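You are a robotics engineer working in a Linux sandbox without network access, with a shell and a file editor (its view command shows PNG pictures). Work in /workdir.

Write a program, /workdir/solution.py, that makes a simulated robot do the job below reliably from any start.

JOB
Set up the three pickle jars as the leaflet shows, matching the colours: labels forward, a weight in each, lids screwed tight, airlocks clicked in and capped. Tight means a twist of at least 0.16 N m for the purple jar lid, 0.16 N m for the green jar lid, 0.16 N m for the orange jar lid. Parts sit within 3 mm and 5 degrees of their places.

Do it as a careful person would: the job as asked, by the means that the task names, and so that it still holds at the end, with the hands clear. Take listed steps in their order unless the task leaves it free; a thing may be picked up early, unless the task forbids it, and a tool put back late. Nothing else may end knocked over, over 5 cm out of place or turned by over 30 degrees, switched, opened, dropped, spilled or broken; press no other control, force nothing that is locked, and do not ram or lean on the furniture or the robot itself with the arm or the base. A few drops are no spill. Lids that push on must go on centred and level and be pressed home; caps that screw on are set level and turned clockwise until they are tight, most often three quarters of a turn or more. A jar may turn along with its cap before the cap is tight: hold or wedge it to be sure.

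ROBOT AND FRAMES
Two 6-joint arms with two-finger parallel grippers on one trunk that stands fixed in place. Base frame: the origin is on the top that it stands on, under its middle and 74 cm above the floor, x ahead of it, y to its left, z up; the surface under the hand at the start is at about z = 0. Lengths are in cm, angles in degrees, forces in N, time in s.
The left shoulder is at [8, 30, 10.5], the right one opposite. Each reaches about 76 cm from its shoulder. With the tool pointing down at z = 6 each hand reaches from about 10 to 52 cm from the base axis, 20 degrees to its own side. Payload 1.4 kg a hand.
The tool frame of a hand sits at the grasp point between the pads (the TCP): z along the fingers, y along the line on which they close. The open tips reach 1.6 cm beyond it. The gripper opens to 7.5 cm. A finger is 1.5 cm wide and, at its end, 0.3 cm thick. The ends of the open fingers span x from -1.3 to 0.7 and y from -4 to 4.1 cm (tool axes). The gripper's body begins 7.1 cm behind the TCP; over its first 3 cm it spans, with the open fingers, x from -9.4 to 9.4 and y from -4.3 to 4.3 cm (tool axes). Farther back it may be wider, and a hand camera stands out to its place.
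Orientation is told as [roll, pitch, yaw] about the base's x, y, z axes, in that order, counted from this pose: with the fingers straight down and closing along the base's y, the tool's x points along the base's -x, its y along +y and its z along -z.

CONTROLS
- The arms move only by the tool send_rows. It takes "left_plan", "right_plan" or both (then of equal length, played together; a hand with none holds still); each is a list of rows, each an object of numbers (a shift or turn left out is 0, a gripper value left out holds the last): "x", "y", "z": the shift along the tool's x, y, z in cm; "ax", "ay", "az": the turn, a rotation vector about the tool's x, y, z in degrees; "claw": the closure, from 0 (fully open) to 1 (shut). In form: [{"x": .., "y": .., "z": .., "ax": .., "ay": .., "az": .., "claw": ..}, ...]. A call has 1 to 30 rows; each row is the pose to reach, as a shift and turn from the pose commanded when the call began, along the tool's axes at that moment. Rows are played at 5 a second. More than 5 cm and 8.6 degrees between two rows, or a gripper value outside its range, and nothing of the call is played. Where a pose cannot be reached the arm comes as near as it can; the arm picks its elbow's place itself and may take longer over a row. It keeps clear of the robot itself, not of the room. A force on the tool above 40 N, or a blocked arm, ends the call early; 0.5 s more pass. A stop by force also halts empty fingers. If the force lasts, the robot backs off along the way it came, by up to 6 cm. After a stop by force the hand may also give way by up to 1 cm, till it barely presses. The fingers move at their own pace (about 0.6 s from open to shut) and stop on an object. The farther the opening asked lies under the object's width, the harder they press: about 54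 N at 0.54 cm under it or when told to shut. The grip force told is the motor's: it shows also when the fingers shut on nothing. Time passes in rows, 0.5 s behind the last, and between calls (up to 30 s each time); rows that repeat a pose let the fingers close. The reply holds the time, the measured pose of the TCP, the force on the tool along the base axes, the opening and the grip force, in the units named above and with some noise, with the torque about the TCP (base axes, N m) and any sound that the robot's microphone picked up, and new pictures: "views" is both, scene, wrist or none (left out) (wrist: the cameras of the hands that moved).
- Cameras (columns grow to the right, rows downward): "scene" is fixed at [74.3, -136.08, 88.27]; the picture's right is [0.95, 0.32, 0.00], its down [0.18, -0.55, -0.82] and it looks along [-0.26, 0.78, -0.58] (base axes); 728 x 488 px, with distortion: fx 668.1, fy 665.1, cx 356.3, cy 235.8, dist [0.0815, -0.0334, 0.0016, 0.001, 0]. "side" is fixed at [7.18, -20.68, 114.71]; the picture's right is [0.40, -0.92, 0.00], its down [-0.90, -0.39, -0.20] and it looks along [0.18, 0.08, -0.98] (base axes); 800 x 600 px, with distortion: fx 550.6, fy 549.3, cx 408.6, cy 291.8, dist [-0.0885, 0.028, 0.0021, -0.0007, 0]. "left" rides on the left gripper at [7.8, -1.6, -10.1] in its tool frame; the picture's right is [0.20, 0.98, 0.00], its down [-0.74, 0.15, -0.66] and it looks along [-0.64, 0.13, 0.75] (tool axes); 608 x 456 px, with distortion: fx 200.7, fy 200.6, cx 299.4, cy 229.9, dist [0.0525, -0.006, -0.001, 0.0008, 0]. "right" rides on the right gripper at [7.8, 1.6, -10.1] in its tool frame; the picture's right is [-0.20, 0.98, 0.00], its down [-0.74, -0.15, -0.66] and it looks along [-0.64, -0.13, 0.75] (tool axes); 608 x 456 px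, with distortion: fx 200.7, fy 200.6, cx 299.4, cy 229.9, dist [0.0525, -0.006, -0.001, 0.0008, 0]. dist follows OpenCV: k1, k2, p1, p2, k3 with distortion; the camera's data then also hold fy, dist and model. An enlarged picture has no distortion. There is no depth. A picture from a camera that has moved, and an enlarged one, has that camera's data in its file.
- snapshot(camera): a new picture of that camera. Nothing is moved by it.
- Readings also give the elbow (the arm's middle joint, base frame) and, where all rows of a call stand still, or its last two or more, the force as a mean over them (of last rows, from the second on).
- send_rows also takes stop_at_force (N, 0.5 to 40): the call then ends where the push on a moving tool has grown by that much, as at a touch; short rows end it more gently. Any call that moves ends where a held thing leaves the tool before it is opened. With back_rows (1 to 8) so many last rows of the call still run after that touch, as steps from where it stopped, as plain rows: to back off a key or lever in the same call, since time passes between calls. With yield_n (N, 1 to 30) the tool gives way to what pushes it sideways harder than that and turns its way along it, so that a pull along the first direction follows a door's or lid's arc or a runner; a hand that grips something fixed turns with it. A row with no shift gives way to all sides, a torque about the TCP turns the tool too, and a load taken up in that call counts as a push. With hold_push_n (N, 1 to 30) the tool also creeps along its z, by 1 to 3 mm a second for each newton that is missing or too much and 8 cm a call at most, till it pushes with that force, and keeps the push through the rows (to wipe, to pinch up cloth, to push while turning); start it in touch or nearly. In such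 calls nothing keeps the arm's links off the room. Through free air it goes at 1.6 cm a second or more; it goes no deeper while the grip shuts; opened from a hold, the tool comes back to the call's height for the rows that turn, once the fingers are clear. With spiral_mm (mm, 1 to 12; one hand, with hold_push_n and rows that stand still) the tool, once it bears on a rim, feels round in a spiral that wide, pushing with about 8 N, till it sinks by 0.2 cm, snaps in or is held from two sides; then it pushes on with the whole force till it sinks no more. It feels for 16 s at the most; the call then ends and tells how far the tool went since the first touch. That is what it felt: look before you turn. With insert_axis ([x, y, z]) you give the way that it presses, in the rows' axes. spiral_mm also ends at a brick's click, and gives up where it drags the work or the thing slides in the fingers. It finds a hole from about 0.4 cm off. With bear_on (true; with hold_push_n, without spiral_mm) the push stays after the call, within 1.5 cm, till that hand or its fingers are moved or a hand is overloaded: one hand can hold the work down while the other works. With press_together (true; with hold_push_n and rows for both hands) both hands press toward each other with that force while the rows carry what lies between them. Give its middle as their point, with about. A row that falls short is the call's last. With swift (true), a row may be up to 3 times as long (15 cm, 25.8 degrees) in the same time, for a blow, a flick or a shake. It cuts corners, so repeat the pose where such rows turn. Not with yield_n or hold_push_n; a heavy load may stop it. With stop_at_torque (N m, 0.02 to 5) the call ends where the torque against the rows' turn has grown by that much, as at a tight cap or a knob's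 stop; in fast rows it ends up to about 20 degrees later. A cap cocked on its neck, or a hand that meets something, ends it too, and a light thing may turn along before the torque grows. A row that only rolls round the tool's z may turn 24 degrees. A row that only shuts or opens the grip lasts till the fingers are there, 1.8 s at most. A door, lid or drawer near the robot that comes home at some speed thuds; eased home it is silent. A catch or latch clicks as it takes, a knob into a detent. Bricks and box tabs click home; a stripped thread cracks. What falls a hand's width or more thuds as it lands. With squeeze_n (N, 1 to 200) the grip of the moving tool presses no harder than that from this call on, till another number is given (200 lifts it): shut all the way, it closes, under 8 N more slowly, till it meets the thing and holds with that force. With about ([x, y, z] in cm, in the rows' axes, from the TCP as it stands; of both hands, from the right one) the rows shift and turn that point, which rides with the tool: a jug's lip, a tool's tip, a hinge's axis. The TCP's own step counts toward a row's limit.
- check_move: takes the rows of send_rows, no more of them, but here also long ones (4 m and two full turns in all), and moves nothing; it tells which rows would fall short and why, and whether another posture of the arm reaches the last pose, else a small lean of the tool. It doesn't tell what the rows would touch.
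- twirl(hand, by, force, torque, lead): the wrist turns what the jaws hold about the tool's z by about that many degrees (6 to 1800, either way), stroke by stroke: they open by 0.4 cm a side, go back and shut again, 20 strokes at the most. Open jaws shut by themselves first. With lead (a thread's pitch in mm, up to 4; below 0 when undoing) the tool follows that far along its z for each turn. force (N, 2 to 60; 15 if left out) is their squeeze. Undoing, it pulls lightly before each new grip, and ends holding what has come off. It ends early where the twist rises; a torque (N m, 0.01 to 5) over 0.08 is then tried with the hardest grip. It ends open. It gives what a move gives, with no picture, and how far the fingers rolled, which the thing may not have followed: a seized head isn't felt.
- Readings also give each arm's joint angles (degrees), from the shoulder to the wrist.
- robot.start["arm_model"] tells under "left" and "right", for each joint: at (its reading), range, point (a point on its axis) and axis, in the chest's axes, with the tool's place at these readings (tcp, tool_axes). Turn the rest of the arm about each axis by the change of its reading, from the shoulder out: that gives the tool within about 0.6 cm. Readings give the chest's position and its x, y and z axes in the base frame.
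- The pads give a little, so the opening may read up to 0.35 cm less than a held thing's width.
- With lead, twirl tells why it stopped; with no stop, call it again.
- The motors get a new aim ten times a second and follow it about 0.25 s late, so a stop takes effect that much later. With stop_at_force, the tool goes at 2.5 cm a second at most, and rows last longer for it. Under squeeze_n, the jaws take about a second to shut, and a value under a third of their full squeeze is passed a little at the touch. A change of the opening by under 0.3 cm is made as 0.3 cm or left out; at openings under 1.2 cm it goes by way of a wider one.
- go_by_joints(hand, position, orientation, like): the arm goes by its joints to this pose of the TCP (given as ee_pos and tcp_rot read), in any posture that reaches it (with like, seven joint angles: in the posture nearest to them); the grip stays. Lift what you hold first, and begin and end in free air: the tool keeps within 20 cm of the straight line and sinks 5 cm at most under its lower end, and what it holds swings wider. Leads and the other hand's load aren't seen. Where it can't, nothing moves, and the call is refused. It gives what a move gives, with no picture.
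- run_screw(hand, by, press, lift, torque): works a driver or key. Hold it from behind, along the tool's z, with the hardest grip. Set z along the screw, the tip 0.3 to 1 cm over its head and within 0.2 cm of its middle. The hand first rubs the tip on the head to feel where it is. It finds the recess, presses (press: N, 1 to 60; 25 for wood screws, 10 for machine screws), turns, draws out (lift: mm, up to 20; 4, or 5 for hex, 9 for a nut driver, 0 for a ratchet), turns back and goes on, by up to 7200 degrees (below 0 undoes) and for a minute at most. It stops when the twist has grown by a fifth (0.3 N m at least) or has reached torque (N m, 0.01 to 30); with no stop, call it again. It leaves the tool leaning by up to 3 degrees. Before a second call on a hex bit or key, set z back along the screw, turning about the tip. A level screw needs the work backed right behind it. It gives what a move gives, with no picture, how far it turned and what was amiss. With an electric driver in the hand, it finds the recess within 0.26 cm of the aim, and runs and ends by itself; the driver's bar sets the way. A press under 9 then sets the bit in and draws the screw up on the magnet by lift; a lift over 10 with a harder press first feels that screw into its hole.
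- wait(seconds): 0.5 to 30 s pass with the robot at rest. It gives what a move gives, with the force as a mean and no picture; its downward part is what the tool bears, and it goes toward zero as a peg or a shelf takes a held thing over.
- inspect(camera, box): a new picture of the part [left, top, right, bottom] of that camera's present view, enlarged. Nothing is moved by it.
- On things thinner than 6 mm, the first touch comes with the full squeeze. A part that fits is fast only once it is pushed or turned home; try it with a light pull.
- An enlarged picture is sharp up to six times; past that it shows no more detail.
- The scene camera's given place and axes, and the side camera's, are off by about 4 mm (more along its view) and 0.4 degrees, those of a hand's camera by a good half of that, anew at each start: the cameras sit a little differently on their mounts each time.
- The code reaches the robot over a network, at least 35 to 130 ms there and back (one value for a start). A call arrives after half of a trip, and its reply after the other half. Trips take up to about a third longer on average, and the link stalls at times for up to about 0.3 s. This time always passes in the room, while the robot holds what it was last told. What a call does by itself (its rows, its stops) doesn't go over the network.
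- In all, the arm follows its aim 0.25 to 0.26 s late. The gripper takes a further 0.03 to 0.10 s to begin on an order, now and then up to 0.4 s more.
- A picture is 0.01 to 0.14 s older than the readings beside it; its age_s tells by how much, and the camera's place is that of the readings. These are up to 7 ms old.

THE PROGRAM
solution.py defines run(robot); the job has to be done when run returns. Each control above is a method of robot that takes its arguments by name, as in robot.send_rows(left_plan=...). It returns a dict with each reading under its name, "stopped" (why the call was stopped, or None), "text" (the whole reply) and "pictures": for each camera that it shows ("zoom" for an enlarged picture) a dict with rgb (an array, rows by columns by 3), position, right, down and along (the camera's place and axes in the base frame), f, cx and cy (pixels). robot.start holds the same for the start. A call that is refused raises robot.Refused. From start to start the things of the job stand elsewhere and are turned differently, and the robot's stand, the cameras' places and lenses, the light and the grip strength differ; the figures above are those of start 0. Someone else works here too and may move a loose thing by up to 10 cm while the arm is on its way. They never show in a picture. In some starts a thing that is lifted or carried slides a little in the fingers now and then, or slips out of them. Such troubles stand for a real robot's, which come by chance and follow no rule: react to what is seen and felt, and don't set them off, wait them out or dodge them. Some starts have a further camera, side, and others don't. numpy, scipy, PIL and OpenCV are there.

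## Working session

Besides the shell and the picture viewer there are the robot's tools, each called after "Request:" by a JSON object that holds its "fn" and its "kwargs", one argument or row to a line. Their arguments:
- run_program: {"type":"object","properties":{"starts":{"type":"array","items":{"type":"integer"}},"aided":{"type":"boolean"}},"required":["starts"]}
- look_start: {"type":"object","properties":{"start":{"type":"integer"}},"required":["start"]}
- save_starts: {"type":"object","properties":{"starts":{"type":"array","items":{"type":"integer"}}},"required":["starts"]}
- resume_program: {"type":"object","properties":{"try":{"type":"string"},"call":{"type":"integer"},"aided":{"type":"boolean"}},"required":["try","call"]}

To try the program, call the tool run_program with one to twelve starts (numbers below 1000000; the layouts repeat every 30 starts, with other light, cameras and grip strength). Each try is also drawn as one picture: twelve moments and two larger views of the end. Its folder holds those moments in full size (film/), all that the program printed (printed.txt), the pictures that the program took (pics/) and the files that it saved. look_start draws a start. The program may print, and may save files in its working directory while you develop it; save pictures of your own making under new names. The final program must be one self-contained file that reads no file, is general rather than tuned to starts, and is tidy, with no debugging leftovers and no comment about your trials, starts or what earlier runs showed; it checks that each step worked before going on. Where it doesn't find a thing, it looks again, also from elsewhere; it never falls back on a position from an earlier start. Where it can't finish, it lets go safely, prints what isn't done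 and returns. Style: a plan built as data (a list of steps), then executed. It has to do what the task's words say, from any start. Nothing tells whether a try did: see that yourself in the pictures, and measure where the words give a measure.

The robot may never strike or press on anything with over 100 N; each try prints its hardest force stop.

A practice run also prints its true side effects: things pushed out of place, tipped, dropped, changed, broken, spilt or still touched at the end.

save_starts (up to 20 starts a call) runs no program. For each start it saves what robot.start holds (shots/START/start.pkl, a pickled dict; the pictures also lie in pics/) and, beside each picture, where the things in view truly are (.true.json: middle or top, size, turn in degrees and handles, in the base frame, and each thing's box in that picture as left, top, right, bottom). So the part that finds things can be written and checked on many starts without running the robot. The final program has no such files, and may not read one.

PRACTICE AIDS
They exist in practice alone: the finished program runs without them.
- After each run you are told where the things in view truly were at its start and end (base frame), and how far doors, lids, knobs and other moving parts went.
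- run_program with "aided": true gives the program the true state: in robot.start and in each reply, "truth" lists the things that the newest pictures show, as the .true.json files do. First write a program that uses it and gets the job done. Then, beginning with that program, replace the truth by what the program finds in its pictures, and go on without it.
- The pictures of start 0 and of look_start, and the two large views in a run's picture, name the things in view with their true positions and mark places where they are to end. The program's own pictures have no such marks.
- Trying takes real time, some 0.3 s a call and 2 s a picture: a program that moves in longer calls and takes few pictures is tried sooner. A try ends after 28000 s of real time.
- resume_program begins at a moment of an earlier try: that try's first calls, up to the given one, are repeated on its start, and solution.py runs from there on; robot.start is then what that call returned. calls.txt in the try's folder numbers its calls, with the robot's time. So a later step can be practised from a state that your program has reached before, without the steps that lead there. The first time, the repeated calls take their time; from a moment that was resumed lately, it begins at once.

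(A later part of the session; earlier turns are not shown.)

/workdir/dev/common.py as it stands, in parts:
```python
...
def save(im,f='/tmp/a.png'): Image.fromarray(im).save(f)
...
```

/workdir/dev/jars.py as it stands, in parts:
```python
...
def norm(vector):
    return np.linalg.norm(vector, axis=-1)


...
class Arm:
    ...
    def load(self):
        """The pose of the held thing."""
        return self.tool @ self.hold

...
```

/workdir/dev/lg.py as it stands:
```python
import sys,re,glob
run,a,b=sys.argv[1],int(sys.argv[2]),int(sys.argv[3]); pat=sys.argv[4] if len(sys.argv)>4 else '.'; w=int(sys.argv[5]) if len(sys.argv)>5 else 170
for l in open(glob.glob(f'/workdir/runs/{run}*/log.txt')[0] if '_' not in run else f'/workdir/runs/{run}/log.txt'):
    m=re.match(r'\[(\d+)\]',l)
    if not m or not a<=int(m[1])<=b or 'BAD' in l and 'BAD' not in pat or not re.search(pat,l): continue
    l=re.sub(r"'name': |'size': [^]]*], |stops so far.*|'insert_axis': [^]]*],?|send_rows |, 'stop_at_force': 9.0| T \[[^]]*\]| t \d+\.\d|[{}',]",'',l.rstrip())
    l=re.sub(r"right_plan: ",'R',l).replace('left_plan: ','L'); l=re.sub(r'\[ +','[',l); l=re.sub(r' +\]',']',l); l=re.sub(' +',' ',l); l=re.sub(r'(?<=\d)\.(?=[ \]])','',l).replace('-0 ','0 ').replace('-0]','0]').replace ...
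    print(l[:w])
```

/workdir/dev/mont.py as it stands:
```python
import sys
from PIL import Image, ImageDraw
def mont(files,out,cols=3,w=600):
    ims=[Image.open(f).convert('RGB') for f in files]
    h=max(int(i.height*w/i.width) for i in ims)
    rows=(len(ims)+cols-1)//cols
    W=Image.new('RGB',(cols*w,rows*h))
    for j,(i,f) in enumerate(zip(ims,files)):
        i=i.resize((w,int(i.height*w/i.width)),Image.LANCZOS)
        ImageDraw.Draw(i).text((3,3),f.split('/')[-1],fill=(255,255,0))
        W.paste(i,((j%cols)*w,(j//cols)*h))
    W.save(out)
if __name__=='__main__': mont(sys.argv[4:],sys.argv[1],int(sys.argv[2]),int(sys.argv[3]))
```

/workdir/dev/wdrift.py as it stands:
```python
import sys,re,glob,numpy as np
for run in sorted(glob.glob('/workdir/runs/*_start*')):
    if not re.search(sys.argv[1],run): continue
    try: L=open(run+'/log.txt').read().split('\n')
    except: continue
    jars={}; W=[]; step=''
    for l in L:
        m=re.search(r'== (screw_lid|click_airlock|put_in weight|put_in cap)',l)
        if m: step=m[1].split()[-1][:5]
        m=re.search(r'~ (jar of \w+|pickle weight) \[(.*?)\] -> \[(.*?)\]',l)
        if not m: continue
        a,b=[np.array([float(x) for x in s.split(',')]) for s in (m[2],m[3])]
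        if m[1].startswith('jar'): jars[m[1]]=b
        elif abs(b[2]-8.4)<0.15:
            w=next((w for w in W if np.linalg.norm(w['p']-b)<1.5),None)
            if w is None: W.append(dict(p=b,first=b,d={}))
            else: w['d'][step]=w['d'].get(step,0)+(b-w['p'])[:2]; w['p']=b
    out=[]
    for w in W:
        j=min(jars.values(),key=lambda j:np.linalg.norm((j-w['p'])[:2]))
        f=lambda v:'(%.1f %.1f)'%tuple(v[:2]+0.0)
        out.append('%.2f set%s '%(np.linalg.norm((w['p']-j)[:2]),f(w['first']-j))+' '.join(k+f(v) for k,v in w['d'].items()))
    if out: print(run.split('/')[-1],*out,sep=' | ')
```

```bash
cd /workdir/dev; python lg.py 035_start24 296 368 . 200 | grep -v " pos .*w 1\.[45]" | head -60; ls ../runs/035_start24/pics | sed -n 1,3p; cat wref.py | head -60
```

```text
[301] SINK weight True [-0.06 -0.02 -0.06]
[303] R2 pos [50.51 -26.92 10.02] F [0.46 -0.03 0.4] w 2.23 0.1
[304] R5 pos [50.45 -27.09 14.47] F [-2.2 0.9 -0.9] w 2.23 0.1
[305] ~ pickle weight [50.9 -26.9 12.0] -> [50.9 -26.8 8.4] yaw 142.0 142.0 tilt 0
[305] ~ jar of carrots [50.9 -26.9 5.5] -> [50.8 -26.9 5.5] yaw -45.0 -46.0 tilt 0
[305] OFF [0.5 0.14] true [0.1 0.1]
[306] R6 pos [50.84 -26.89 11.72] F [2.6 0.1 0.6] w 2.23 0.0
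[307] R1 pos [50.88 -26.96 11.37] F [2.6 0.1 1.5] w 2.23 0.2
[308] R2 pos [50.9 -26.76 10.5] F [3.6 -0.6 0.9] w 2.23 0.0
[309] R1 pos [50.98 -26.74 10.37] F [0.5 -0.6 1.1] w 2.23 0.1
[310] R1 pos [50.86 -26.82 9.96] F [2.9 0.8 0.9] w 2.23 0.1
[312] ~ jar of carrots [50.8 -26.9 5.5] -> [50.9 -26.9 5.5] yaw -46.0 -46.0 tilt 0
[312] held weight ok q 0.58 vis 0.61 moved [-0.1 0 0.7 -0.2 5.5 0.1] at [51.41 -26.91 9.03] lean 5.7 err [0.61 -0.11 0.63] tilt 0 yaw 142.0 5 right
[321] SINK weight True [0.05 -0.06 0.44]
[323] R2 pos [50.36 -26.97 9.7] F [3.64 0.56 5.78] w 2.12 0.0
[324] R5 pos [48.99 -27.24 13.39] F [-3.4 0.8 -2.3] w 2.23 0.1
[325] R2 pos [50.15 -27.02 14.14] F [-1.2 -1.0 -0.8] w 2.23 0.1
[326] ~ pickle weight [50.8 -26.8 8.4] -> [50.5 -26.9 8.4] yaw 142.0 143.0 tilt 0
[326] ~ jar of carrots [50.9 -26.9 5.5] -> [50.8 -26.9 5.5] yaw -46.0 -45.0 tilt 0
[326] OFF [-0.35 -0.03] true [-0.3 0]
[327] R6 pos [50.26 -26.97 11.71] F [-5.0 0.0 -1.9] w 2.23 0.0
[328] R1 pos [50.15 -26.92 11.56] F [1.8 1.2 1.6] w 2.23 0.0
[329] R2 pos [49.99 -26.89 10.66] F [-0.4 -0.2 0.4] w 2.23 0.1
[330] R2 pos [50.28 -26.97 10.05] F [3.7 0.2 2.3] w 2.2 0.0
[331] R1 pos [50.32 -26.95 9.96] F [3.1 0.2 2.9] w 2.2 0.0
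[332] R1 pos [50.31 -26.94 9.97] F [-1.3 -0.2 -0.4] w 2.2 0.1
[333] R1 pos [50.3 -26.93 9.97] F [3.9 0.6 3.2] w 2.2 0.0
[334] R1 pos [50.29 -26.9 9.96] F [3.3 -0.5 1.1] w 2.2 0.0
[335] R1 pos [50.32 -26.95 9.92] F [4.1 1.0 2.9] w 2.2 0.0
[336] R1 pos [50.22 -26.99 9.99] F [4.1 0.2 2.0] w 2.2 0.1
[338] held weight ok q 0.67 vis 0.63 moved [0.8 -0.1 -0.4 -0.2 5.4 0] at [51.49 -27.05 7.93] lean 5.6 err [0.99 -0.15 -0.47] tilt 0 yaw 143.0 5 right
[347] SINK weight True [0.28 0.11 0.44]
[349] R2 pos [49.71 -26.76 10.71] F [2.53 -0.44 3.48] w 2.2 0.1
[350] R5 pos [48.81 -26.86 14.72] F [-2.7 -0.4 -1.4] w 2.2 0.1
[351] R1 pos [49.46 -26.73 15.05] F [-1.6 -0.3 -1.5] w 2.2 0.0
[352] ~ pickle weight [50.5 -26.9 8.4] -> [50.5 -26.8 8.4] yaw 143.0 142.0 tilt 0
[352] OFF [-0.28 0.06] true [-0.3 0.1]
[353] R8 pos [50.38 -26.79 11.66] F [-2.4 -0.3 -1.1] w 2.2 0.2
[354] R1 pos [50.25 -26.88 11.54] F [-0.9 -0.1 -0.7] w 2.2 0.2
[355] R1 pos [50.15 -26.9 11.48] F [-2.6 0.5 -0.9] w 2.2 0.0
[356] R2 pos [50.04 -26.86 10.47] F [4.4 0.1 1.1] w 2.2 0.1
[357] R1 pos [50.13 -26.82 10.2] F [2.7 0.1 1.1] w 2.2 0.1
[358] R1 pos [50.18 -26.85 10.12] F [4.6 0.3 2.0] w 2.2 0.0
[359] R1 pos [50.18 -26.9 10.11] F [-1.9 0.2 0.0] w 2.2 0.1
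[360] R1 pos [50.22 -26.92 10.08] F [-1.6 -0.3 1.1] w 2.2 0.0
[362] held weight NO q 0.62 vis 0.64 moved [0.8 -0.1 -0.5 0.5 15.2 0] at [51.72 -26.9 7.83] lean 15.3 err [1.22 0 -0.57] tilt 0 yaw 142.0 5 right
[366] SINK weight True [-0.16 0 -0.02]
[368] R2 pos [50.42 -26.87 9.82] F [-0.3 -0.06 1.5] w 2.2 0.1
000_left.json
000_left.png
000_right.json
from full import *
import re,glob
from multiprocessing import Pool
def samples():
    for run in sorted(glob.glob('/workdir/runs/*_start*')):
        if not re.search('02[789]|031',run): continue
        jars={}; last=None; pend=None
        for l in open(run+'/log.txt'):
            m=re.search(r'~ (jar of \w+) \[(.*?)\] -> \[(.*?)\]',l)
            if m: jars[m[1]]=np.array([float(x) for x in m[3].split(',')])
            m=re.match(r'\[(\d+)\] +sight_rack rack ok',l)
            if m: last=int(m[1])
            if 'SINK weight True' in l: pend=last
            m=re.match(r'\[(\d+)\] +measure weight ok',l)
            if m and pend: yield run,int(m[1]),pend,dict(jars); pend=None
def one(s):
    run,n,r,jars=s
    view,th,start,f,t=pickle.load(open(f'{run}/fits/{n:04d}_measure_weight.pkl','rb')); unpack(view)
    rv,rack,_,rf,_=pickle.load(open(f'{run}/fits/{r:04d}_sight_rack_rack.pkl','rb'))
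    name,j=min(jars.items(),key=lambda kv:norm((kv[1]-t['centre'])[:2])); true=(np.array(t['centre'])-j)[:2]
    seat=min((rf.pose@frame([x,0,7.2]) for x in POCKETS),key=lambda p:norm(place(p)-place(f.pose)))
    jar=Thing('jar',NAMES[name][1],start@frame(-6.4*Z),'x'); view.screens=view.screens+[th.points(f.pose)]
    jf=fit_resting(view,jar,jar.pose,0.3)
    mid=place(f.pose@frame(0.45*Z))
    # same, with the weight's height tied to the reference
    eye=place(view.pose); ray=mid-eye
    def tied(ref): p=eye+ray*(ref[2]-eye[2])/ray[2]; return (p-ref)[:2]
    a=place(seat@frame(0.45*Z)); b=place(jf.pose@frame(6.85*Z))
    d=unit(ray[:2]); R=np.array([d,[-d[1],d[0]]])
    return np.r_[true,R@((mid-a)[:2]-true),R@(tied(a)-true),R@((mid-b)[:2]-true),R@(tied(b)-true),jf.quality]
if __name__=='__main__':
    A=np.array(Pool(2).map(one,list(samples()))); A=A[np.abs(A[:,:2]).max(1)<0.7]; print(len(A))
    print('true | rack | rack tied | jar | jar tied (along view, across)'); print('mean',A.mean(0)); print('sd  ',A.std(0)); print('max ',np.abs(A).max(0)); print(np.sort(A[:,-1]))
```

```bash
cd /workdir; cat src/d_vision.py
```

```text
# ---------------------------------------------------------------- measuring in pictures

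# Each colour's hues (where they begin, are sure, and end) and the saturation at which it is sure.
HUES = {'purple': ((270, 288, 342, 356), 0.42), 'green': ((48, 62, 132, 150), 0.42),
        'orange': ((12, 20, 31, 38), 0.5), 'wood': ((24, 32, 48, 58), 0.33)}
ON_TOP = ('top', 'dark', 'bright', 'hollow')  # the looks of pieces that show from above only


def saturation(rgb):
    return np.ptp(rgb, axis=-1) / (rgb.max(-1) + 12)


def tint(rgb, colour, faint=False):
    """How surely (0 to 1) the pixels have this colour, which is faint behind glass."""
    hues, sure = HUES[colour]
    hue = cv2.cvtColor(np.float32(rgb), cv2.COLOR_RGB2HSV)[..., 0] if rgb.size else rgb[..., 0]
    strength = np.interp(saturation(rgb), (0.04, 0.16, sure), (0, 0.7, 1)) if faint else ramp(saturation(rgb), 0.14, sure)
    return np.float32(np.interp(hue, hues, (0, 1, 1, 0)) * strength)


def edge_likeness(look, colour, inner, outer):
    """How well (0 to 1) the colours inside and outside an edge suit a piece with this look."""
    light = (inner.sum(-1) + 20) / (outer.sum(-1) + 20)
    if look in ('paint', 'pickles', 'wood'):
        colour = 'wood' if look == 'wood' else colour
        return ramp(tint(inner, colour) - tint(outer, colour), 0.12, 0.5)
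    if look in ('plastic', 'thin plastic'):
        as_vivid = ramp(np.ptp(outer, axis=-1) / (np.ptp(inner, axis=-1) + 1), 0.5, 0.85)
        return ramp(tint(inner, colour) - tint(outer, colour) * as_vivid, 0.12, 0.5) * (1 if look == 'plastic' else 0.5)
    if look == 'dark':
        return tint(outer, colour) * ramp(light, 0.87, 0.6)
    if look == 'hollow':
        return 0.5 * tint(outer, 'wood') * ramp(light, 0.92, 0.7)
    if look == 'cavity':
        return ramp(light, 0.95, 0.8) * (tint(outer, colour) if colour else ramp(saturation(outer), 0.35, 0.2))
    if look == 'glass':
        return 0.6 - 0.5 * tint(inner, colour) * ramp(tint(outer, colour), 0.6, 0.2)
    if look == 'label':
        return ramp((inner.min(-1) + 10) / (outer.min(-1) + 10), 1.2, 1.6) * ramp(saturation(outer) - saturation(inner), 0.04, 0.16)
    if look == 'top':
        return tint(inner, colour) * ramp(light, 1.05, 1.2)
    if look == 'bright':
        return ramp(saturation(inner), 0.35, 0.2) * ramp(light, 1.02, 1.15)
    return ramp(saturation(inner), 0.5, 0.35)


def camera_pose(picture):
    u, _, v = np.linalg.svd(np.column_stack([picture['right'], picture['down'], picture['along']]))
    pose = frame(picture['position'])
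    pose[:3, :3] = u @ v
    return pose


class View:
    """A picture with its camera's pose and lens, and the convex point sets that hide parts of it."""

    def __init__(self, picture, pose, balance, screens=()):
        self.image = cv2.GaussianBlur(picture['rgb'].astype(np.float32), (0, 0), 0.7) * np.float32(balance)
        self.size = np.array(self.image.shape[1::-1])
        self.focal = np.array([picture['f'], picture.get('fy', picture['f'])])
        self.centre = np.array([picture['cx'], picture['cy']])
        self.lens = picture.get('dist', (0, 0, 0, 0))[:4]
        self.pose = pose
        self.screens = list(screens)

    def depth(self, points):
        return (points - place(self.pose)) @ self.pose[:3, 2]

    def flat(self, points):
        local = to_local(self.pose, points)
        return local[..., :2] / np.maximum(local[..., 2:], 0.05)

    def pixel(self, points):
        x, y = np.moveaxis(self.flat(points), -1, 0)
        k1, k2, p1, p2 = self.lens
        r2 = np.minimum(x * x + y * y, 4)
        scale = 1 + k1 * r2 + k2 * r2 * r2
        bent = [x * scale + 2 * p1 * x * y + p2 * (r2 + 2 * x * x), y * scale + p1 * (r2 + 2 * y * y) + 2 * p2 * x * y]
        return np.stack(bent, -1) * self.focal + self.centre

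    def shows(self, pixels, margin=3):
        return ((pixels >= margin) & (pixels <= self.size - 1 - margin)).all(-1)

    def sample(self, pixels, image=None):
        image = self.image if image is None else image
        where = pixels.astype(np.float32).reshape(len(pixels), -1, 2)
        values = cv2.remap(image, where, None, cv2.INTER_LINEAR, borderMode=cv2.BORDER_REPLICATE)
        return values.reshape(pixels.shape[:-1] + image.shape[2:])

    def hull(self, points):
        """The points that make the outline of a convex set, in order."""
        points = points[self.depth(points) > 0.8]
        if len(points) < 3:
            return points[:0]
        return points[cv2.convexHull(self.flat(points).astype(np.float32), returnPoints=False)[:, 0]]

    def covers(self, hull, points, margin):
        """Which points appear inside an outline, or within a margin (as an angle in radians) of it."""
        if len(hull) < 3:
            return np.zeros(len(points), bool)
        corners = self.flat(hull)
        outward = unit(np.roll(corners, -1, 0) - corners)[:, ::-1] * [1, -1]
        return (self.flat(points) @ outward.T - (corners * outward).sum(1) < margin).all(1)

    def hides(self, points, margin=0.012):
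        hidden = np.zeros(len(points), bool)
        for screen in self.screens:
            covered = self.covers(self.hull(screen), points, margin)
            if covered.any():
                walls = ConvexHull(screen).equations
                outward = walls[(points @ walls[:, :3].T + walls[:, 3]).argmax(1), :3]
                hidden |= covered & ((outward * unit(place(self.pose) - points)).sum(1) < 0.25)
        return hidden


def turned_away(piece, eye):
    """Whether a piece that shows from one side only has its back to the eye."""
    points, look = piece
    middle = points.mean(0)
    if look == 'label':
        return unit(eye - middle) @ unit(middle * [1, 1, 0]) < 0.3
    return look in ON_TOP and eye[2] < points[:, 2].min() + 1 or look == 'cavity' and eye[2] > -2


def outline(view, shape, pose):
    """The outline of a shape: its points in sight, their tangents and pieces, and what share of all they are."""
    hulls = [view.hull(apply(pose, points)) for points, _ in shape.pieces]
    spacing = max(0.06, 2.5 * norm(place(pose) - place(view.pose)) / view.focal[0])
    parts, eye = [np.zeros((0, 7))], to_local(pose, place(view.pose))
    for index, hull in enumerate(hulls):
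        if len(hull) < 3 or turned_away(shape.pieces[index], eye):
            continue
        sides = np.roll(hull, -1, 0) - hull
        ends = np.cumsum(norm(sides))
        along = np.arange(spacing / 2, ends[-1], spacing * (0.4 if shape.pieces[index][1] == 'label' else 1))
        side = np.searchsorted(ends, along)
        tangents = unit(sides[side])
        points = hull[side] + sides[side] - tangents * (ends[side] - along)[:, None]
        keep = np.ones(len(points), bool)
        for other, (_, look) in enumerate(shape.pieces):
            if other != index and look == shape.pieces[index][1] and look not in ('hollow', 'label'):
                keep &= ~view.covers(hulls[other], points, -0.001)
        parts.append(np.c_[points, tangents, np.full(len(points), index)][keep])
    edges = np.vstack(parts)
    seen = view.shows(view.pixel(edges[:, :3])) & ~view.hides(edges[:, :3])
    return edges[seen, :3], edges[seen, 3:6], edges[seen, 6], seen.sum() / max(len(seen), 1)


def edges_across(view, thing, pixels, outward, pieces, reach):
    """The offsets and scores of the edges that lie on short lines across an outline."""
    steps = np.arange(-reach - 4, reach + 5)
    lines = pixels[:, None] + steps[:, None] * outward[:, None]
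    along = outward[:, None, ::-1] * [1.5, -1.5]
    colours = sum(view.sample(lines + k * along) for k in (-1, 0, 1)) / 3
    slope = norm(colours[:, 2:] - colours[:, :-2]) * 160 / (colours[:, 1:-1].max(-1) + 40)
    before, peak, after = slope[:, 2:-4], slope[:, 3:-3], slope[:, 4:-2]
    inner, outer = (colours[:, 1:-7] + colours[:, 2:-6]) / 2, (colours[:, 6:-2] + colours[:, 7:-1]) / 2
    sharpness = peak - np.minimum(slope[:, :-6], slope[:, 6:])
    scores = ramp(np.minimum(sharpness, 3 * sharpness - peak), 3, 14) * (peak > before) * (peak >= after)
    scores *= view.shows(lines[:, 4:-4])
    for index, (_, look) in enumerate(thing.shape.pieces):
        own = pieces == index
        scores[own] *= edge_likeness(look, thing.colour, inner[own], outer[own])
    offsets = steps[4:-4] + 0.5 * (before - after) / np.minimum(before - 2 * peak + after, -1e-6)
    return np.where(scores > 0, offsets, 0), scores.astype(float)


def consensus(offsets, scores, slopes, amounts, blur, draws=600):
    """Of many changes that put a few outline points on edges, the one that puts the most of them there."""
    count, reach = slopes.shape[1], offsets.shape[1] // 2
    if not scores.any():
        return -amounts
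    drawn = np.random.default_rng(0).choice(scores.size, (draws, count + 1), p=scores.ravel() / scores.sum())
    chosen = slopes[drawn // scores.shape[1]] / blur
    stiffness = np.swapaxes(chosen, 1, 2) @ chosen + np.eye(count)
    pull = np.einsum('dpc,dp->dc', chosen, offsets.ravel()[drawn] / blur) - amounts
    changes = np.vstack([np.zeros(count), np.linalg.solve(stiffness, pull[..., None])[..., 0]])
    steps = np.arange(-reach, reach + 1)
    support = np.minimum(scores @ np.exp(-0.5 * ((steps[:, None] - steps) / blur) ** 2), 1)
    expected = np.rint(changes @ slopes.T).astype(int)
    found = support[np.arange(len(slopes)), np.clip(expected, -reach, reach) + reach] * (np.abs(expected) <= reach)
    return changes[(found.mean(1) - 0.003 * np.square(amounts + changes).sum(1)).argmax()]


@dataclass
class Fit:
    pose: np.ndarray
    quality: float  # the share of the visible outline that lies on a suitable edge
    in_sight: float  # the share of the outline that is visible
    by_piece: list  # the quality of each piece's outline
    amounts: np.ndarray
    covariance: np.ndarray


def fit(view, thing, start, freedom, reaches=(20, 10, 5, 3)):
    """Move a thing from a start pose until its outline lies on the picture's edges.

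    The columns of freedom are the shifts and turns (in the start's axes) that are one standard deviation.
    """
    count = freedom.shape[1]

    def pose_at(amounts):
        step = amounts @ freedom.T
        return start @ frame(step[..., :3], step[..., 3:])

    amounts, weights, stiffness = np.zeros(count), np.zeros(1), np.eye(count)
    for reach in reaches:
        pose = pose_at(amounts)
        points, tangents, pieces, in_sight = outline(view, thing.shape, pose)
        if len(points) < 12:
            return Fit(start, 0.0, 0.0, [0.0] * len(thing.shape.pieces), np.zeros(count), np.eye(count))
        pixels = view.pixel(points)
        outward = unit(view.pixel(points + 0.01 * tangents) - pixels)[:, ::-1] * [1, -1]
        offsets, scores = edges_across(view, thing, pixels, outward, pieces, reach)
        nudged = apply(pose_at(amounts + 1e-3 * np.eye(count)), to_local(pose, points))
        slopes = ((view.pixel(nudged) - pixels) * outward).sum(-1).T / 1e-3
        change = consensus(offsets, scores, slopes, amounts, max(reach / 9, 1.0))
        for blur in np.repeat(np.geomspace(max(reach / 6, 1.5), max(reach / 12, 0.8), 3), 2):
            misses = offsets - (slopes @ change)[:, None]
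            pulls = scores * np.exp(-0.5 * (misses / blur) ** 2)
            total = pulls.sum(1)
            weights = total / (total + 0.05)
            weighted = slopes.T * weights / (4 * blur * blur)
            stiffness = weighted @ slopes + np.eye(count)
            change += np.linalg.solve(stiffness, weighted @ ((pulls * misses).sum(1) / (total + 1e-9)) - amounts - change)
        amounts = amounts + change
    by_piece = [weights[pieces == index].sum() / max((pieces == index).sum(), 1) for index in range(len(thing.shape.pieces))]
    due = np.array([look != 'label' for _, look in thing.shape.pieces])[pieces.astype(int)]
    return Fit(pose_at(amounts), weights.sum() / max(due.sum(), 12), in_sight, by_piece, amounts, np.linalg.inv(stiffness))


def freedom(pose, about, axes, shifts, turns):
    """Freedom for a fit: spreads of shifts along the given axes, and of turns round them at a point."""
    axes, lever = pose[:3, :3].T @ axes, to_local(pose, about)
    turning = axes * turns
    return np.block([[axes * shifts, np.radians(np.cross(lever, turning.T).T)], [np.zeros((3, 3)), turning]])


class Calibration:
    """A Kalman filter over both arms' errors and the rack's place, fed with pictures of the rack."""

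    def __init__(self, mounts):
        self.mounts = mounts
        self.state = np.zeros(2 * len(ERROR_SPREAD) + 3)
        self.covariance = np.diag(np.square(2 * ERROR_SPREAD + [1.5, 1.5, 3.0]))

    def errors(self, hand, state=None):
        first = len(ERROR_SPREAD) * (hand == 'right')
        return (self.state if state is None else state)[..., first:first + len(ERROR_SPREAD)]

    def shift(self, hand, state=None):
        """What makes up for the errors in the working posture, where the TCP truly is where it reads."""
        posture = np.array([0, 25, 72.5, 82.5, 0, 0])
        return place(forward(hand, posture) - forward(hand, posture + joint_errors(posture, self.errors(hand, state))))

    def tool(self, hand, reading, state=None):
        """Where the tool truly is when it reads so."""
        joints = backward(hand, reading)
        return moved(forward(hand, joints + joint_errors(joints, self.errors(hand, state))), self.shift(hand, state))

    def joints(self, hand, tool, straightest=ELBOW_BEND):
        """The joint readings at which the tool truly is there."""
        joints = backward(hand, moved(tool, -self.shift(hand)), straightest)
        return joints - joint_errors(joints, self.errors(hand))

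    def camera(self, hand, reading, state=None):
        errors = self.errors(hand, state)
        return self.tool(hand, reading, state) @ frame(errors[..., 12:15], errors[..., 15:]) @ self.mounts[hand]

    def rack(self, state=None):
        x, y, yaw = np.moveaxis((self.state if state is None else state)[..., -3:], -1, 0)
        return frame(np.stack([x, y, 0 * x], -1), yaw[..., None] * Z)

    def learn(self, hand, reading, view, rack):
        """Take in a picture. Returns the rack's pose as this arm has to aim at it from here, or None."""
        states = self.state + 1e-3 * np.vstack([np.zeros(len(self.state)), np.eye(len(self.state))])
        seen = np.linalg.inv(self.camera(hand, reading, states)) @ self.rack(states)
        slopes = between(seen[0], seen[1:]).T / 1e-3
        start = view.pose @ seen[0]
        play = freedom(start, place(view.pose), np.eye(3), [0.06] * 3, [0.2] * 3)
        spread = np.linalg.cholesky(slopes @ self.covariance @ slopes.T + play @ play.T)
        pixels = 2.5 * view.focal[0] * math.sqrt(np.square(spread[:3]).sum()) / norm(place(seen[0]))
        found = fit(view, rack, start, spread, search_reaches(pixels))
        if found.quality < 0.45 or found.in_sight < 0.12:
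            return None
        gain = self.covariance @ slopes.T @ np.linalg.inv(spread).T
        self.state = self.state + gain @ found.amounts
        self.covariance = self.covariance + gain @ (found.covariance - np.eye(6)) @ gain.T
        return self.camera(hand, reading) @ np.linalg.inv(view.pose) @ found.pose


def search_reaches(pixels):
    """Ever shorter search lines for a fit whose start may be so many pixels off."""
    return [reach for reach in (48, 32, 20, 20, 10, 10) if reach < 1.6 * pixels] + [6, 4, 3]
```

```bash
cd /workdir/runs/035_start24; ls pics | wc -l; ls pics | sed -n '150,170p'; ls fits | grep -E "^03(0|1|2)" ; cat ../../dev/harness.py | head -120
```

```text
590
1028_zoom.png
1031_zoom.json
1031_zoom.png
1032_right.json
1032_right.png
1033_zoom.json
1033_zoom.png
1036_zoom.json
1036_zoom.png
1037_right.json
1037_right.png
1038_zoom.json
1038_zoom.png
1039_zoom.json
1039_zoom.png
1049_zoom.json
1049_zoom.png
1050_side.json
1050_side.png
1053_zoom.json
1053_zoom.png
0312_measure_held_weight.jpg
0312_measure_held_weight.pkl
import sys, os, time, pickle, numpy as np, cv2
sys.path.insert(0,'/workdir/dev')
import jars as J, dbg
from PIL import Image
np.set_printoptions(precision=2,suppress=True,linewidth=220)
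cv2.setNumThreads(1)
NAMES={'jar of cabbage':('jar','purple'),'jar of beans':('jar','green'),'jar of carrots':('jar','orange'),'pickle weight':('weight',None),'airlock cap':('cap',None),'leaflet':('leaflet',None),'airlock stand':('stand',None)}
for c in J.COLOURS: NAMES[c+' jar lid']=('lid',c); NAMES[c+' airlock']=('airlock',c)
def from_truth(t):
    k,c=NAMES[t['name']]; x,y,z=t['centre']
    if k=='airlock':
        T=J.frame([x,y,z],t['yaw']*J.Z)@J.spin(J.Y,t['tilt'])@J.spin(J.Z,180)@J.frame(-3.35*J.Z)
    else: T=J.frame([x,y,t['foot_top_z'][0]],t['yaw']*J.Z)
    return J.Thing(k,c,T)
CAP=1700
class Capped(Exception): pass
class Proxy:
    def __init__(s,robot,n=0):
        s.robot=robot; s.start=robot.start; s.Refused=robot.Refused; s.n=n; s.truth=robot.start.get('truth') or []; s.log=open('log.txt','a'); s.last=None; s.last_t=0; s.B=None; s.all=list(s.truth)
    def say(s,*a):
        print(f'[{s.n}]',*a,file=s.log,flush=True)
    def __getattr__(s,name):
        f=getattr(s.robot,name)
        def call(**kw):
            if s.n>=CAP: raise Capped
            r=f(**kw); s.n+=1; s.last=r; s.last_t=r.get('t',s.last_t)
            if r.get('pictures') and r.get('truth'): s.watch(r['truth'])
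            if r.get('pictures') and r.get('truth'): s.truth=r['truth']; s.all=s.truth+[t for t in s.all if not any(u['name']==t['name'] and (np.linalg.norm(np.subtract(u['centre'],t['centre']))<1 or t['name'] not in('pickle weight','airlock cap')) for u in s.truth)]
            extra=[l for l in r['text'].split('\n') if l and not l.startswith(('t:','left_','right_','chest','right joints allow','left joints allow','truth'))]
            if name not in('snapshot','inspect'):
                h='left' if 'left_plan' in kw or kw.get('hand')=='left' else 'right'
                o={k:(v if not k.endswith('plan') else len(v)) for k,v in kw.items()}
                s.say(name,o,'t',r.get('t'),'pos',r.get(h+'_ee_pos'),'F',r.get(h+'_mean force') or r.get(h+'_contact_force'),'T',r.get(h+'_ft_torque'),'w',r.get(h+'_grip_width'),r.get(h+'_finger_force'),*(['STOP',r['stopped']] if r['stopped'] else []),*extra)
            return r
        return call
    def watch(s,truth):
        for t in truth:
            c=[u for u in s.all if u['name']==t['name']]
            if not c or 'centre' not in t: continue
            u=min(c,key=lambda u:np.linalg.norm(np.subtract(u['centre'],t['centre'])))
            d=np.linalg.norm(np.subtract(u['centre'],t['centre']))
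            held=[a.held for a in getattr(s.B,'arms',{}).values() if a.held]
            if (d>0.05 or abs(u.get('tilt',0)-t.get('tilt',0))>1 or abs(J.wrapped(u['yaw']-t['yaw']))>2) and not any(NAMES.get(t['name'])==(h.kind,h.colour) and np.linalg.norm(h.middle[:2]-t['centre'][:2])<3 for h in held):
                s.say('   ~',t['name'],u['centre'],'->',t['centre'],'yaw',u['yaw'],t['yaw'],'tilt',t.get('tilt'))
    def true(s,thing):
        c=[t for t in s.truth if NAMES.get(t['name'])==(thing.kind,thing.colour)]
        if not c: return None
        return min(c,key=lambda t:np.linalg.norm(np.array(t['centre'])-thing.middle))
def hook(P,save_views=True):
    of=J.fit
    os.makedirs('fits',exist_ok=True); cnt=[0]
    def fit(view,thing,start,freedom,reaches=(20,10,5,3)):
        f=of(view,thing,start,freedom,reaches)
        t=P.true(thing); cnt[0]+=1
        mid=J.place(f.pose)+f.pose[:3,2]*{'jar':4.7,'weight':1.225}.get(thing.kind,thing.shape.middle)
        P.say('  fit',thing,'q %.2f'%f.quality,'vis %.2f'%f.in_sight,'moved',J.between(start,f.pose),'at',mid,'lean %.1f'%J.lean(f.pose),*(['err',mid-t['centre'],'tilt',t['tilt'],'yaw',t['yaw'],'%.1f'%J.bearing(f.pose[:3,2 if thing.kind=='airlock' else 0])] if t else []))
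        if save_views:
            im=dbg.draw(view,thing,start,k=1,col=(255,0,0)); im=dbg.draw(view,thing,f.pose,im,k=1)
            Image.fromarray(im).save(f'fits/{P.n:04d}_{cnt[0]:03d}_{thing.kind}.jpg',quality=90)
            v=J.View.__new__(J.View); v.__dict__.update(view.__dict__); v.image=np.clip(view.image,0,255).round().astype(np.uint8)
            pickle.dump((v,thing,start,freedom,reaches,t),open(f'fits/{P.n:04d}_{cnt[0]:03d}_{thing.kind}.pkl','wb'))
        return f
    J.fit=fit
def link(B,P):
    B.robot=P
    if P: P.B=B
    for a in [*B.arms.values(),*getattr(B,'cameras',[])]: a.robot=P
def checkpoint(P,B,name,extra=None):
    link(B,None); pickle.dump((P.n,B,extra),open(f'cp_{name}.pkl','wb')); link(B,P)
    P.say('CHECKPOINT',name)
def restore(robot,path):
    n,B,extra=pickle.load(open(path,'rb')); P=Proxy(robot,n); link(B,P)
    return P,B,extra
def trace(P,cls,names):
    for name in names:
        def wrap(f,name):
            def g(s,*a,**k):
                def short(x):
                    if isinstance(x,J.Thing): return f'{x}@{x.middle}'
                    if isinstance(x,J.Arm): return x.hand
                    if isinstance(x,J.FixedCamera): return x.name
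                    if isinstance(x,np.ndarray) and x.shape==(4,4): return str(J.place(x))
                    if isinstance(x,J.Move): return f'Move({x.arm.hand} cost {x.cost:.1f} {"final" if x.final else "via"} to {J.place(x.end)} tilts {180-J.lean(x.tools)})'
                    if isinstance(x,J.Drag): return f'Drag({x.arm.hand} cost {x.cost:.1f} gain {x.gain} tilt {180-J.lean(x.hook):.0f})'
                    if isinstance(x,np.ndarray): return f'arr{x.shape}' if x.size>3 else str(x)
                    if isinstance(x,list): return str([short(y) for y in x])
                    return str(x)
                P.say('==',name,*map(short,a))
                try: return f(s,*a,**k)
                except J.Trouble as e: P.say('!!',name,e); raise
            g.__name__=name
            return g
        setattr(cls,name,wrap(getattr(cls,name),name))
```

```bash
cd /workdir/runs/035_start24; sed -n '303,307p' calls.txt | cut -c1-200; python - <<'E'
import glob,re,json
def pic_for(run,call):
    log=open(f'/workdir/runs/{run}/calls.txt').read().split('\n')
    n=0
    for l in log:
        m=re.match(r'\s*(\d+)\D',l)
        if m and ('inspect' in l or 'snapshot' in l):
            n+=1
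            if int(m[1])==call: break
    files=sorted((f for f in glob.glob(f'/workdir/runs/{run}/pics/*.png') if not f.split('/')[-1].startswith('000_')),key=lambda f:int(f.split('/')[-1].split('_')[0]))
    return files[n-1]
for run,call in (('035_start24',305),('035_start8',341),('035_start12',459),('035_start19',455),('035_start24',326),('035_start5',465)): print(pic_for(run,call))
E
```

```text
303 423.2 s send_rows
304 424.8 s send_rows
305 424.9 s inspect
306 426.9 s send_rows
307 427.7 s send_rows
/workdir/runs/035_start24/pics/338_zoom.png
/workdir/runs/035_start8/pics/376_zoom.png
/workdir/runs/035_start12/pics/494_zoom.png
/workdir/runs/035_start19/pics/494_zoom.png
/workdir/runs/035_start24/pics/360_zoom.png
/workdir/runs/035_start5/pics/503_zoom.png
```

```bash
cd /workdir/dev; R=/workdir/runs; python mont.py /tmp/m.png 3 520 $R/035_start24/pics/338_zoom.png $R/035_start8/pics/376_zoom.png $R/035_start12/pics/494_zoom.png $R/035_start19/pics/494_zoom.png $R/035_start24/pics/360_zoom.png $R/035_start5/pics/503_zoom.png
```

```text
(no output)
```

View /tmp/m.png

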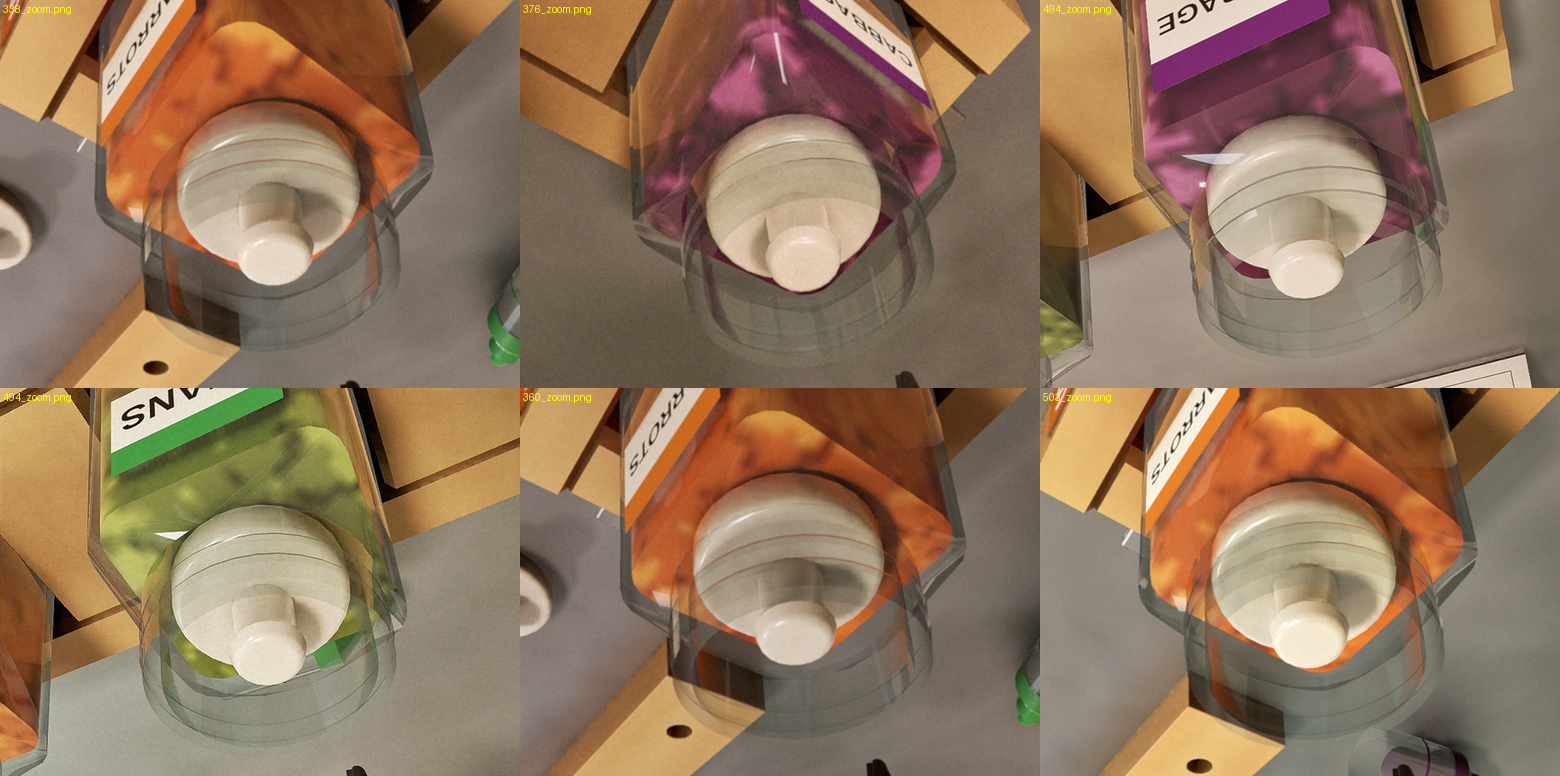

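```bash
cd /workdir/dev; sed -i "s/'02\[789\]|031'/'02[789]|031|035'/" wref.py; cat >> wref.py <<'E'
    np.save('/tmp/wref.npy',A)
E
OMP_NUM_THREADS=1 python wref.py; python - <<'E'
import numpy as np
np.set_printoptions(precision=2,suppress=True,linewidth=200)
A=np.load('/tmp/wref.npy'); print(A[np.argsort(-np.abs(A[:,8:10]).max(1))[:8]]); print(A[np.argsort(-np.abs(A[:,4:6]).max(1))[:8]])
print(np.sort(np.linalg.norm(A[:,:2],axis=1)))
E
python wdrift.py '02[789]|031' | cut -c1-260
```

```text
49
true | rack | rack tied | jar | jar tied (along view, across)
mean [-0.04 -0.01  0.02  0.01 -0.08  0.01 -0.07  0.   -0.02  0.    0.71]
sd   [0.11 0.09 0.06 0.09 0.08 0.09 0.07 0.04 0.05 0.04 0.11]
max  [0.3  0.2  0.16 0.21 0.34 0.21 0.24 0.1  0.12 0.1  0.97]
[0.48 0.5  0.52 0.55 0.57 0.59 0.59 0.59 0.59 0.61 0.62 0.62 0.63 0.64 0.64 0.64 0.65 0.66 0.67 0.69 0.71 0.72 0.72 0.73 0.73 0.74 0.74 0.75 0.75 0.75 0.75 0.76 0.76 0.76 0.77 0.77 0.77 0.77 0.78 0.8  0.81 0.81 0.84
 0.84 0.84 0.86 0.9  0.96 0.97]
[[ 0.2   0.2  -0.02 -0.04 -0.19 -0.04 -0.17 -0.02 -0.12 -0.02  0.67]
 [ 0.1   0.    0.03 -0.11 -0.33 -0.11 -0.2  -0.05 -0.12 -0.05  0.64]
 [ 0.   -0.2  -0.11  0.02 -0.21  0.02 -0.24  0.02 -0.12  0.02  0.52]
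 [ 0.1   0.1  -0.05  0.04 -0.14  0.04 -0.17 -0.01 -0.1  -0.01  0.59]
 [-0.2   0.    0.06 -0.03 -0.1  -0.03 -0.19 -0.1  -0.07 -0.1   0.59]
 [ 0.   -0.1   0.1   0.13 -0.04  0.13  0.05  0.02  0.09  0.02  0.73]
 [-0.1   0.    0.07  0.09 -0.04  0.09  0.06  0.02  0.09  0.02  0.97]
 [-0.2  -0.2   0.13  0.18 -0.01  0.18 -0.09  0.09 -0.03  0.09  0.61]]
[[ 0.2  -0.1   0.04  0.02 -0.34  0.02 -0.13  0.   -0.07  0.    0.64]
 [ 0.1   0.    0.03 -0.11 -0.33 -0.11 -0.2  -0.05 -0.12 -0.05  0.64]
 [ 0.   -0.2  -0.11  0.02 -0.21  0.02 -0.24  0.02 -0.12  0.02  0.52]
 [ 0.1  -0.1   0.06  0.21 -0.09  0.21 -0.01  0.07  0.04  0.07  0.9 ]
 [-0.1  -0.1   0.05  0.2  -0.02  0.2  -0.17  0.05 -0.08  0.05  0.65]
 [ 0.2   0.2  -0.02 -0.04 -0.19 -0.04 -0.17 -0.02 -0.12 -0.02  0.67]
 [-0.2  -0.2   0.13  0.18 -0.01  0.18 -0.09  0.09 -0.03  0.09  0.61]
 [ 0.1   0.1  -0.02 -0.17 -0.11 -0.17 -0.12 -0.   -0.09 -0.    0.75]]
[0.   0.   0.   0.   0.   0.   0.   0.1  0.1  0.1  0.1  0.1  0.1  0.1  0.1  0.1  0.1  0.1  0.1  0.1  0.1  0.1  0.14 0.14 0.14 0.14 0.14 0.14 0.14 0.14 0.14 0.14 0.14 0.14 0.14 0.14 0.14 0.2  0.2
 0.2  0.2  0.2  0.22 0.22 0.22 0.22 0.28 0.28 0.3 ]
027_start2 | 0.14 set(0.0 0.1) screw(0.2 0.0) click(-0.1 0.0) | 0.32 set(-0.3 -0.1) screw(0.1 0.0) click(-0.1 0.0) | 0.32 set(-0.4 -0.1) screw(0.0 -0.1) cap(0.1 0.1)
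027_start20 | 0.20 set(0.1 -0.2) screw(0.0 0.0) click(-0.1 0.0) | 0.10 set(0.1 0.0)  | 0.10 set(-0.1 0.0) 
027_start7 | 0.28 set(0.1 0.1) screw(0.0 0.1) click(0.1 0.0) | 0.22 set(-0.1 -0.1) screw(-0.2 0.1) click(0.2 0.2) | 0.14 set(-0.1 0.1) screw(0.0 0.0) click(0.1 0.0) cap(-0.1 0.0)
028_start0 | 0.30 set(-0.1 -0.1) screw(-0.2 0.1) | 0.20 set(0.0 0.2)  | 0.22 set(0.2 0.1) 
028_start18 | 0.32 set(-0.2 0.0) screw(-0.1 0.2) click(0.0 -0.1) | 0.10 set(0.1 -0.1) screw(0.0 0.3) click(-0.1 -0.1) | 0.10 set(-0.2 0.0) screw(0.1 -0.1) click(0.1 0.0) cap(0.0 0.0)
028_start29 | 0.20 set(-0.1 -0.2) screw(-0.1 0.2) | 0.20 set(-0.2 0.0) screw(0.2 -0.2) | 0.10 set(0.0 -0.2) screw(0.0 0.2) cap(0.0 -0.1)
028_start4 | 0.14 set(-0.2 -0.1) screw(0.0 0.3) click(0.1 -0.1) | 0.10 set(-0.1 0.0)  | 0.10 set(-0.2 0.0) screw(0.1 0.1) cap(0.1 0.0)
029_start11 | 0.28 set(0.2 -0.1) screw(0.0 -0.1) | 0.20 set(-0.1 -0.1) screw(0.1 -0.2) click(0.0 0.1) | 0.14 set(-0.2 0.0) screw(0.1 -0.1)
029_start14 | 0.20 set(-0.1 0.1) screw(0.2 0.1) click(-0.1 0.0) | 0.36 set(0.0 -0.1) screw(0.2 -0.2) | 0.22 set(-0.1 -0.1) screw(0.3 0.2)
029_start16 | 0.32 set(-0.1 -0.1) screw(-0.2 0.2) click(0.0 0.0) | 0.30 set(-0.2 -0.1) screw(-0.1 0.1) click(0.1 0.1) cap(-0.1 -0.1) | 0.22 set(0.2 0.1) screw(-0.1 0.1) cap(0.1 -0.1)
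029_start19 | 0.10 set(-0.1 0.0) 
029_start20 | 0.28 set(-0.1 -0.1) screw(0.0 -0.1) click(-0.1 0.0) | 0.20 set(0.0 -0.2) screw(-0.1 0.0) click(0.0 -0.1) cap(0.1 0.1) | 0.22 set(-0.3 0.0) screw(0.1 0.1)
031_start0 | 0.30 set(-0.1 0.0) screw(-0.2 0.0) | 0.10 set(0.1 -0.1) screw(0.0 0.1) | 0.22 set(-0.1 0.0) screw(-0.1 0.1)
031_start1 | 0.22 set(0.0 0.0) screw(0.0 0.1) click(0.1 -0.3) | 0.14 set(0.0 0.1) screw(0.1 0.0) | 0.20 set(0.1 0.1) screw(-0.1 0.1)
031_start25 | 0.10 set(-0.1 0.1) screw(0.2 0.0) click(0.0 -0.1) | 0.10 set(-0.2 0.0) screw(0.1 0.0) | 0.10 set(0.0 -0.2) screw(-0.2 0.1) click(0.2 0.0)
031_start3 | 0.20 set(-0.2 -0.2) screw(0.0 0.4) click(0.2 0.0) | 0.22 set(0.0 -0.2) click(-0.1 0.0) | 0.10 set(-0.1 -0.1) screw(0.0 0.1)
031_start8 | 0.10 set(0.0 0.0) screw(0.2 0.1) click(-0.1 -0.1) | 0.36 set(-0.1 0.0) screw(0.4 0.2) | 0.28 set(-0.4 -0.1) screw(0.6 0.3)
031_start9 | 0.22 set(-0.2 -0.2) screw(0.1 0.3) click(-0.1 0.0) | 0.10 set(-0.2 -0.1) screw(0.1 0.1) | 0.22 set(0.0 -0.1) click(0.2 0.0)
```

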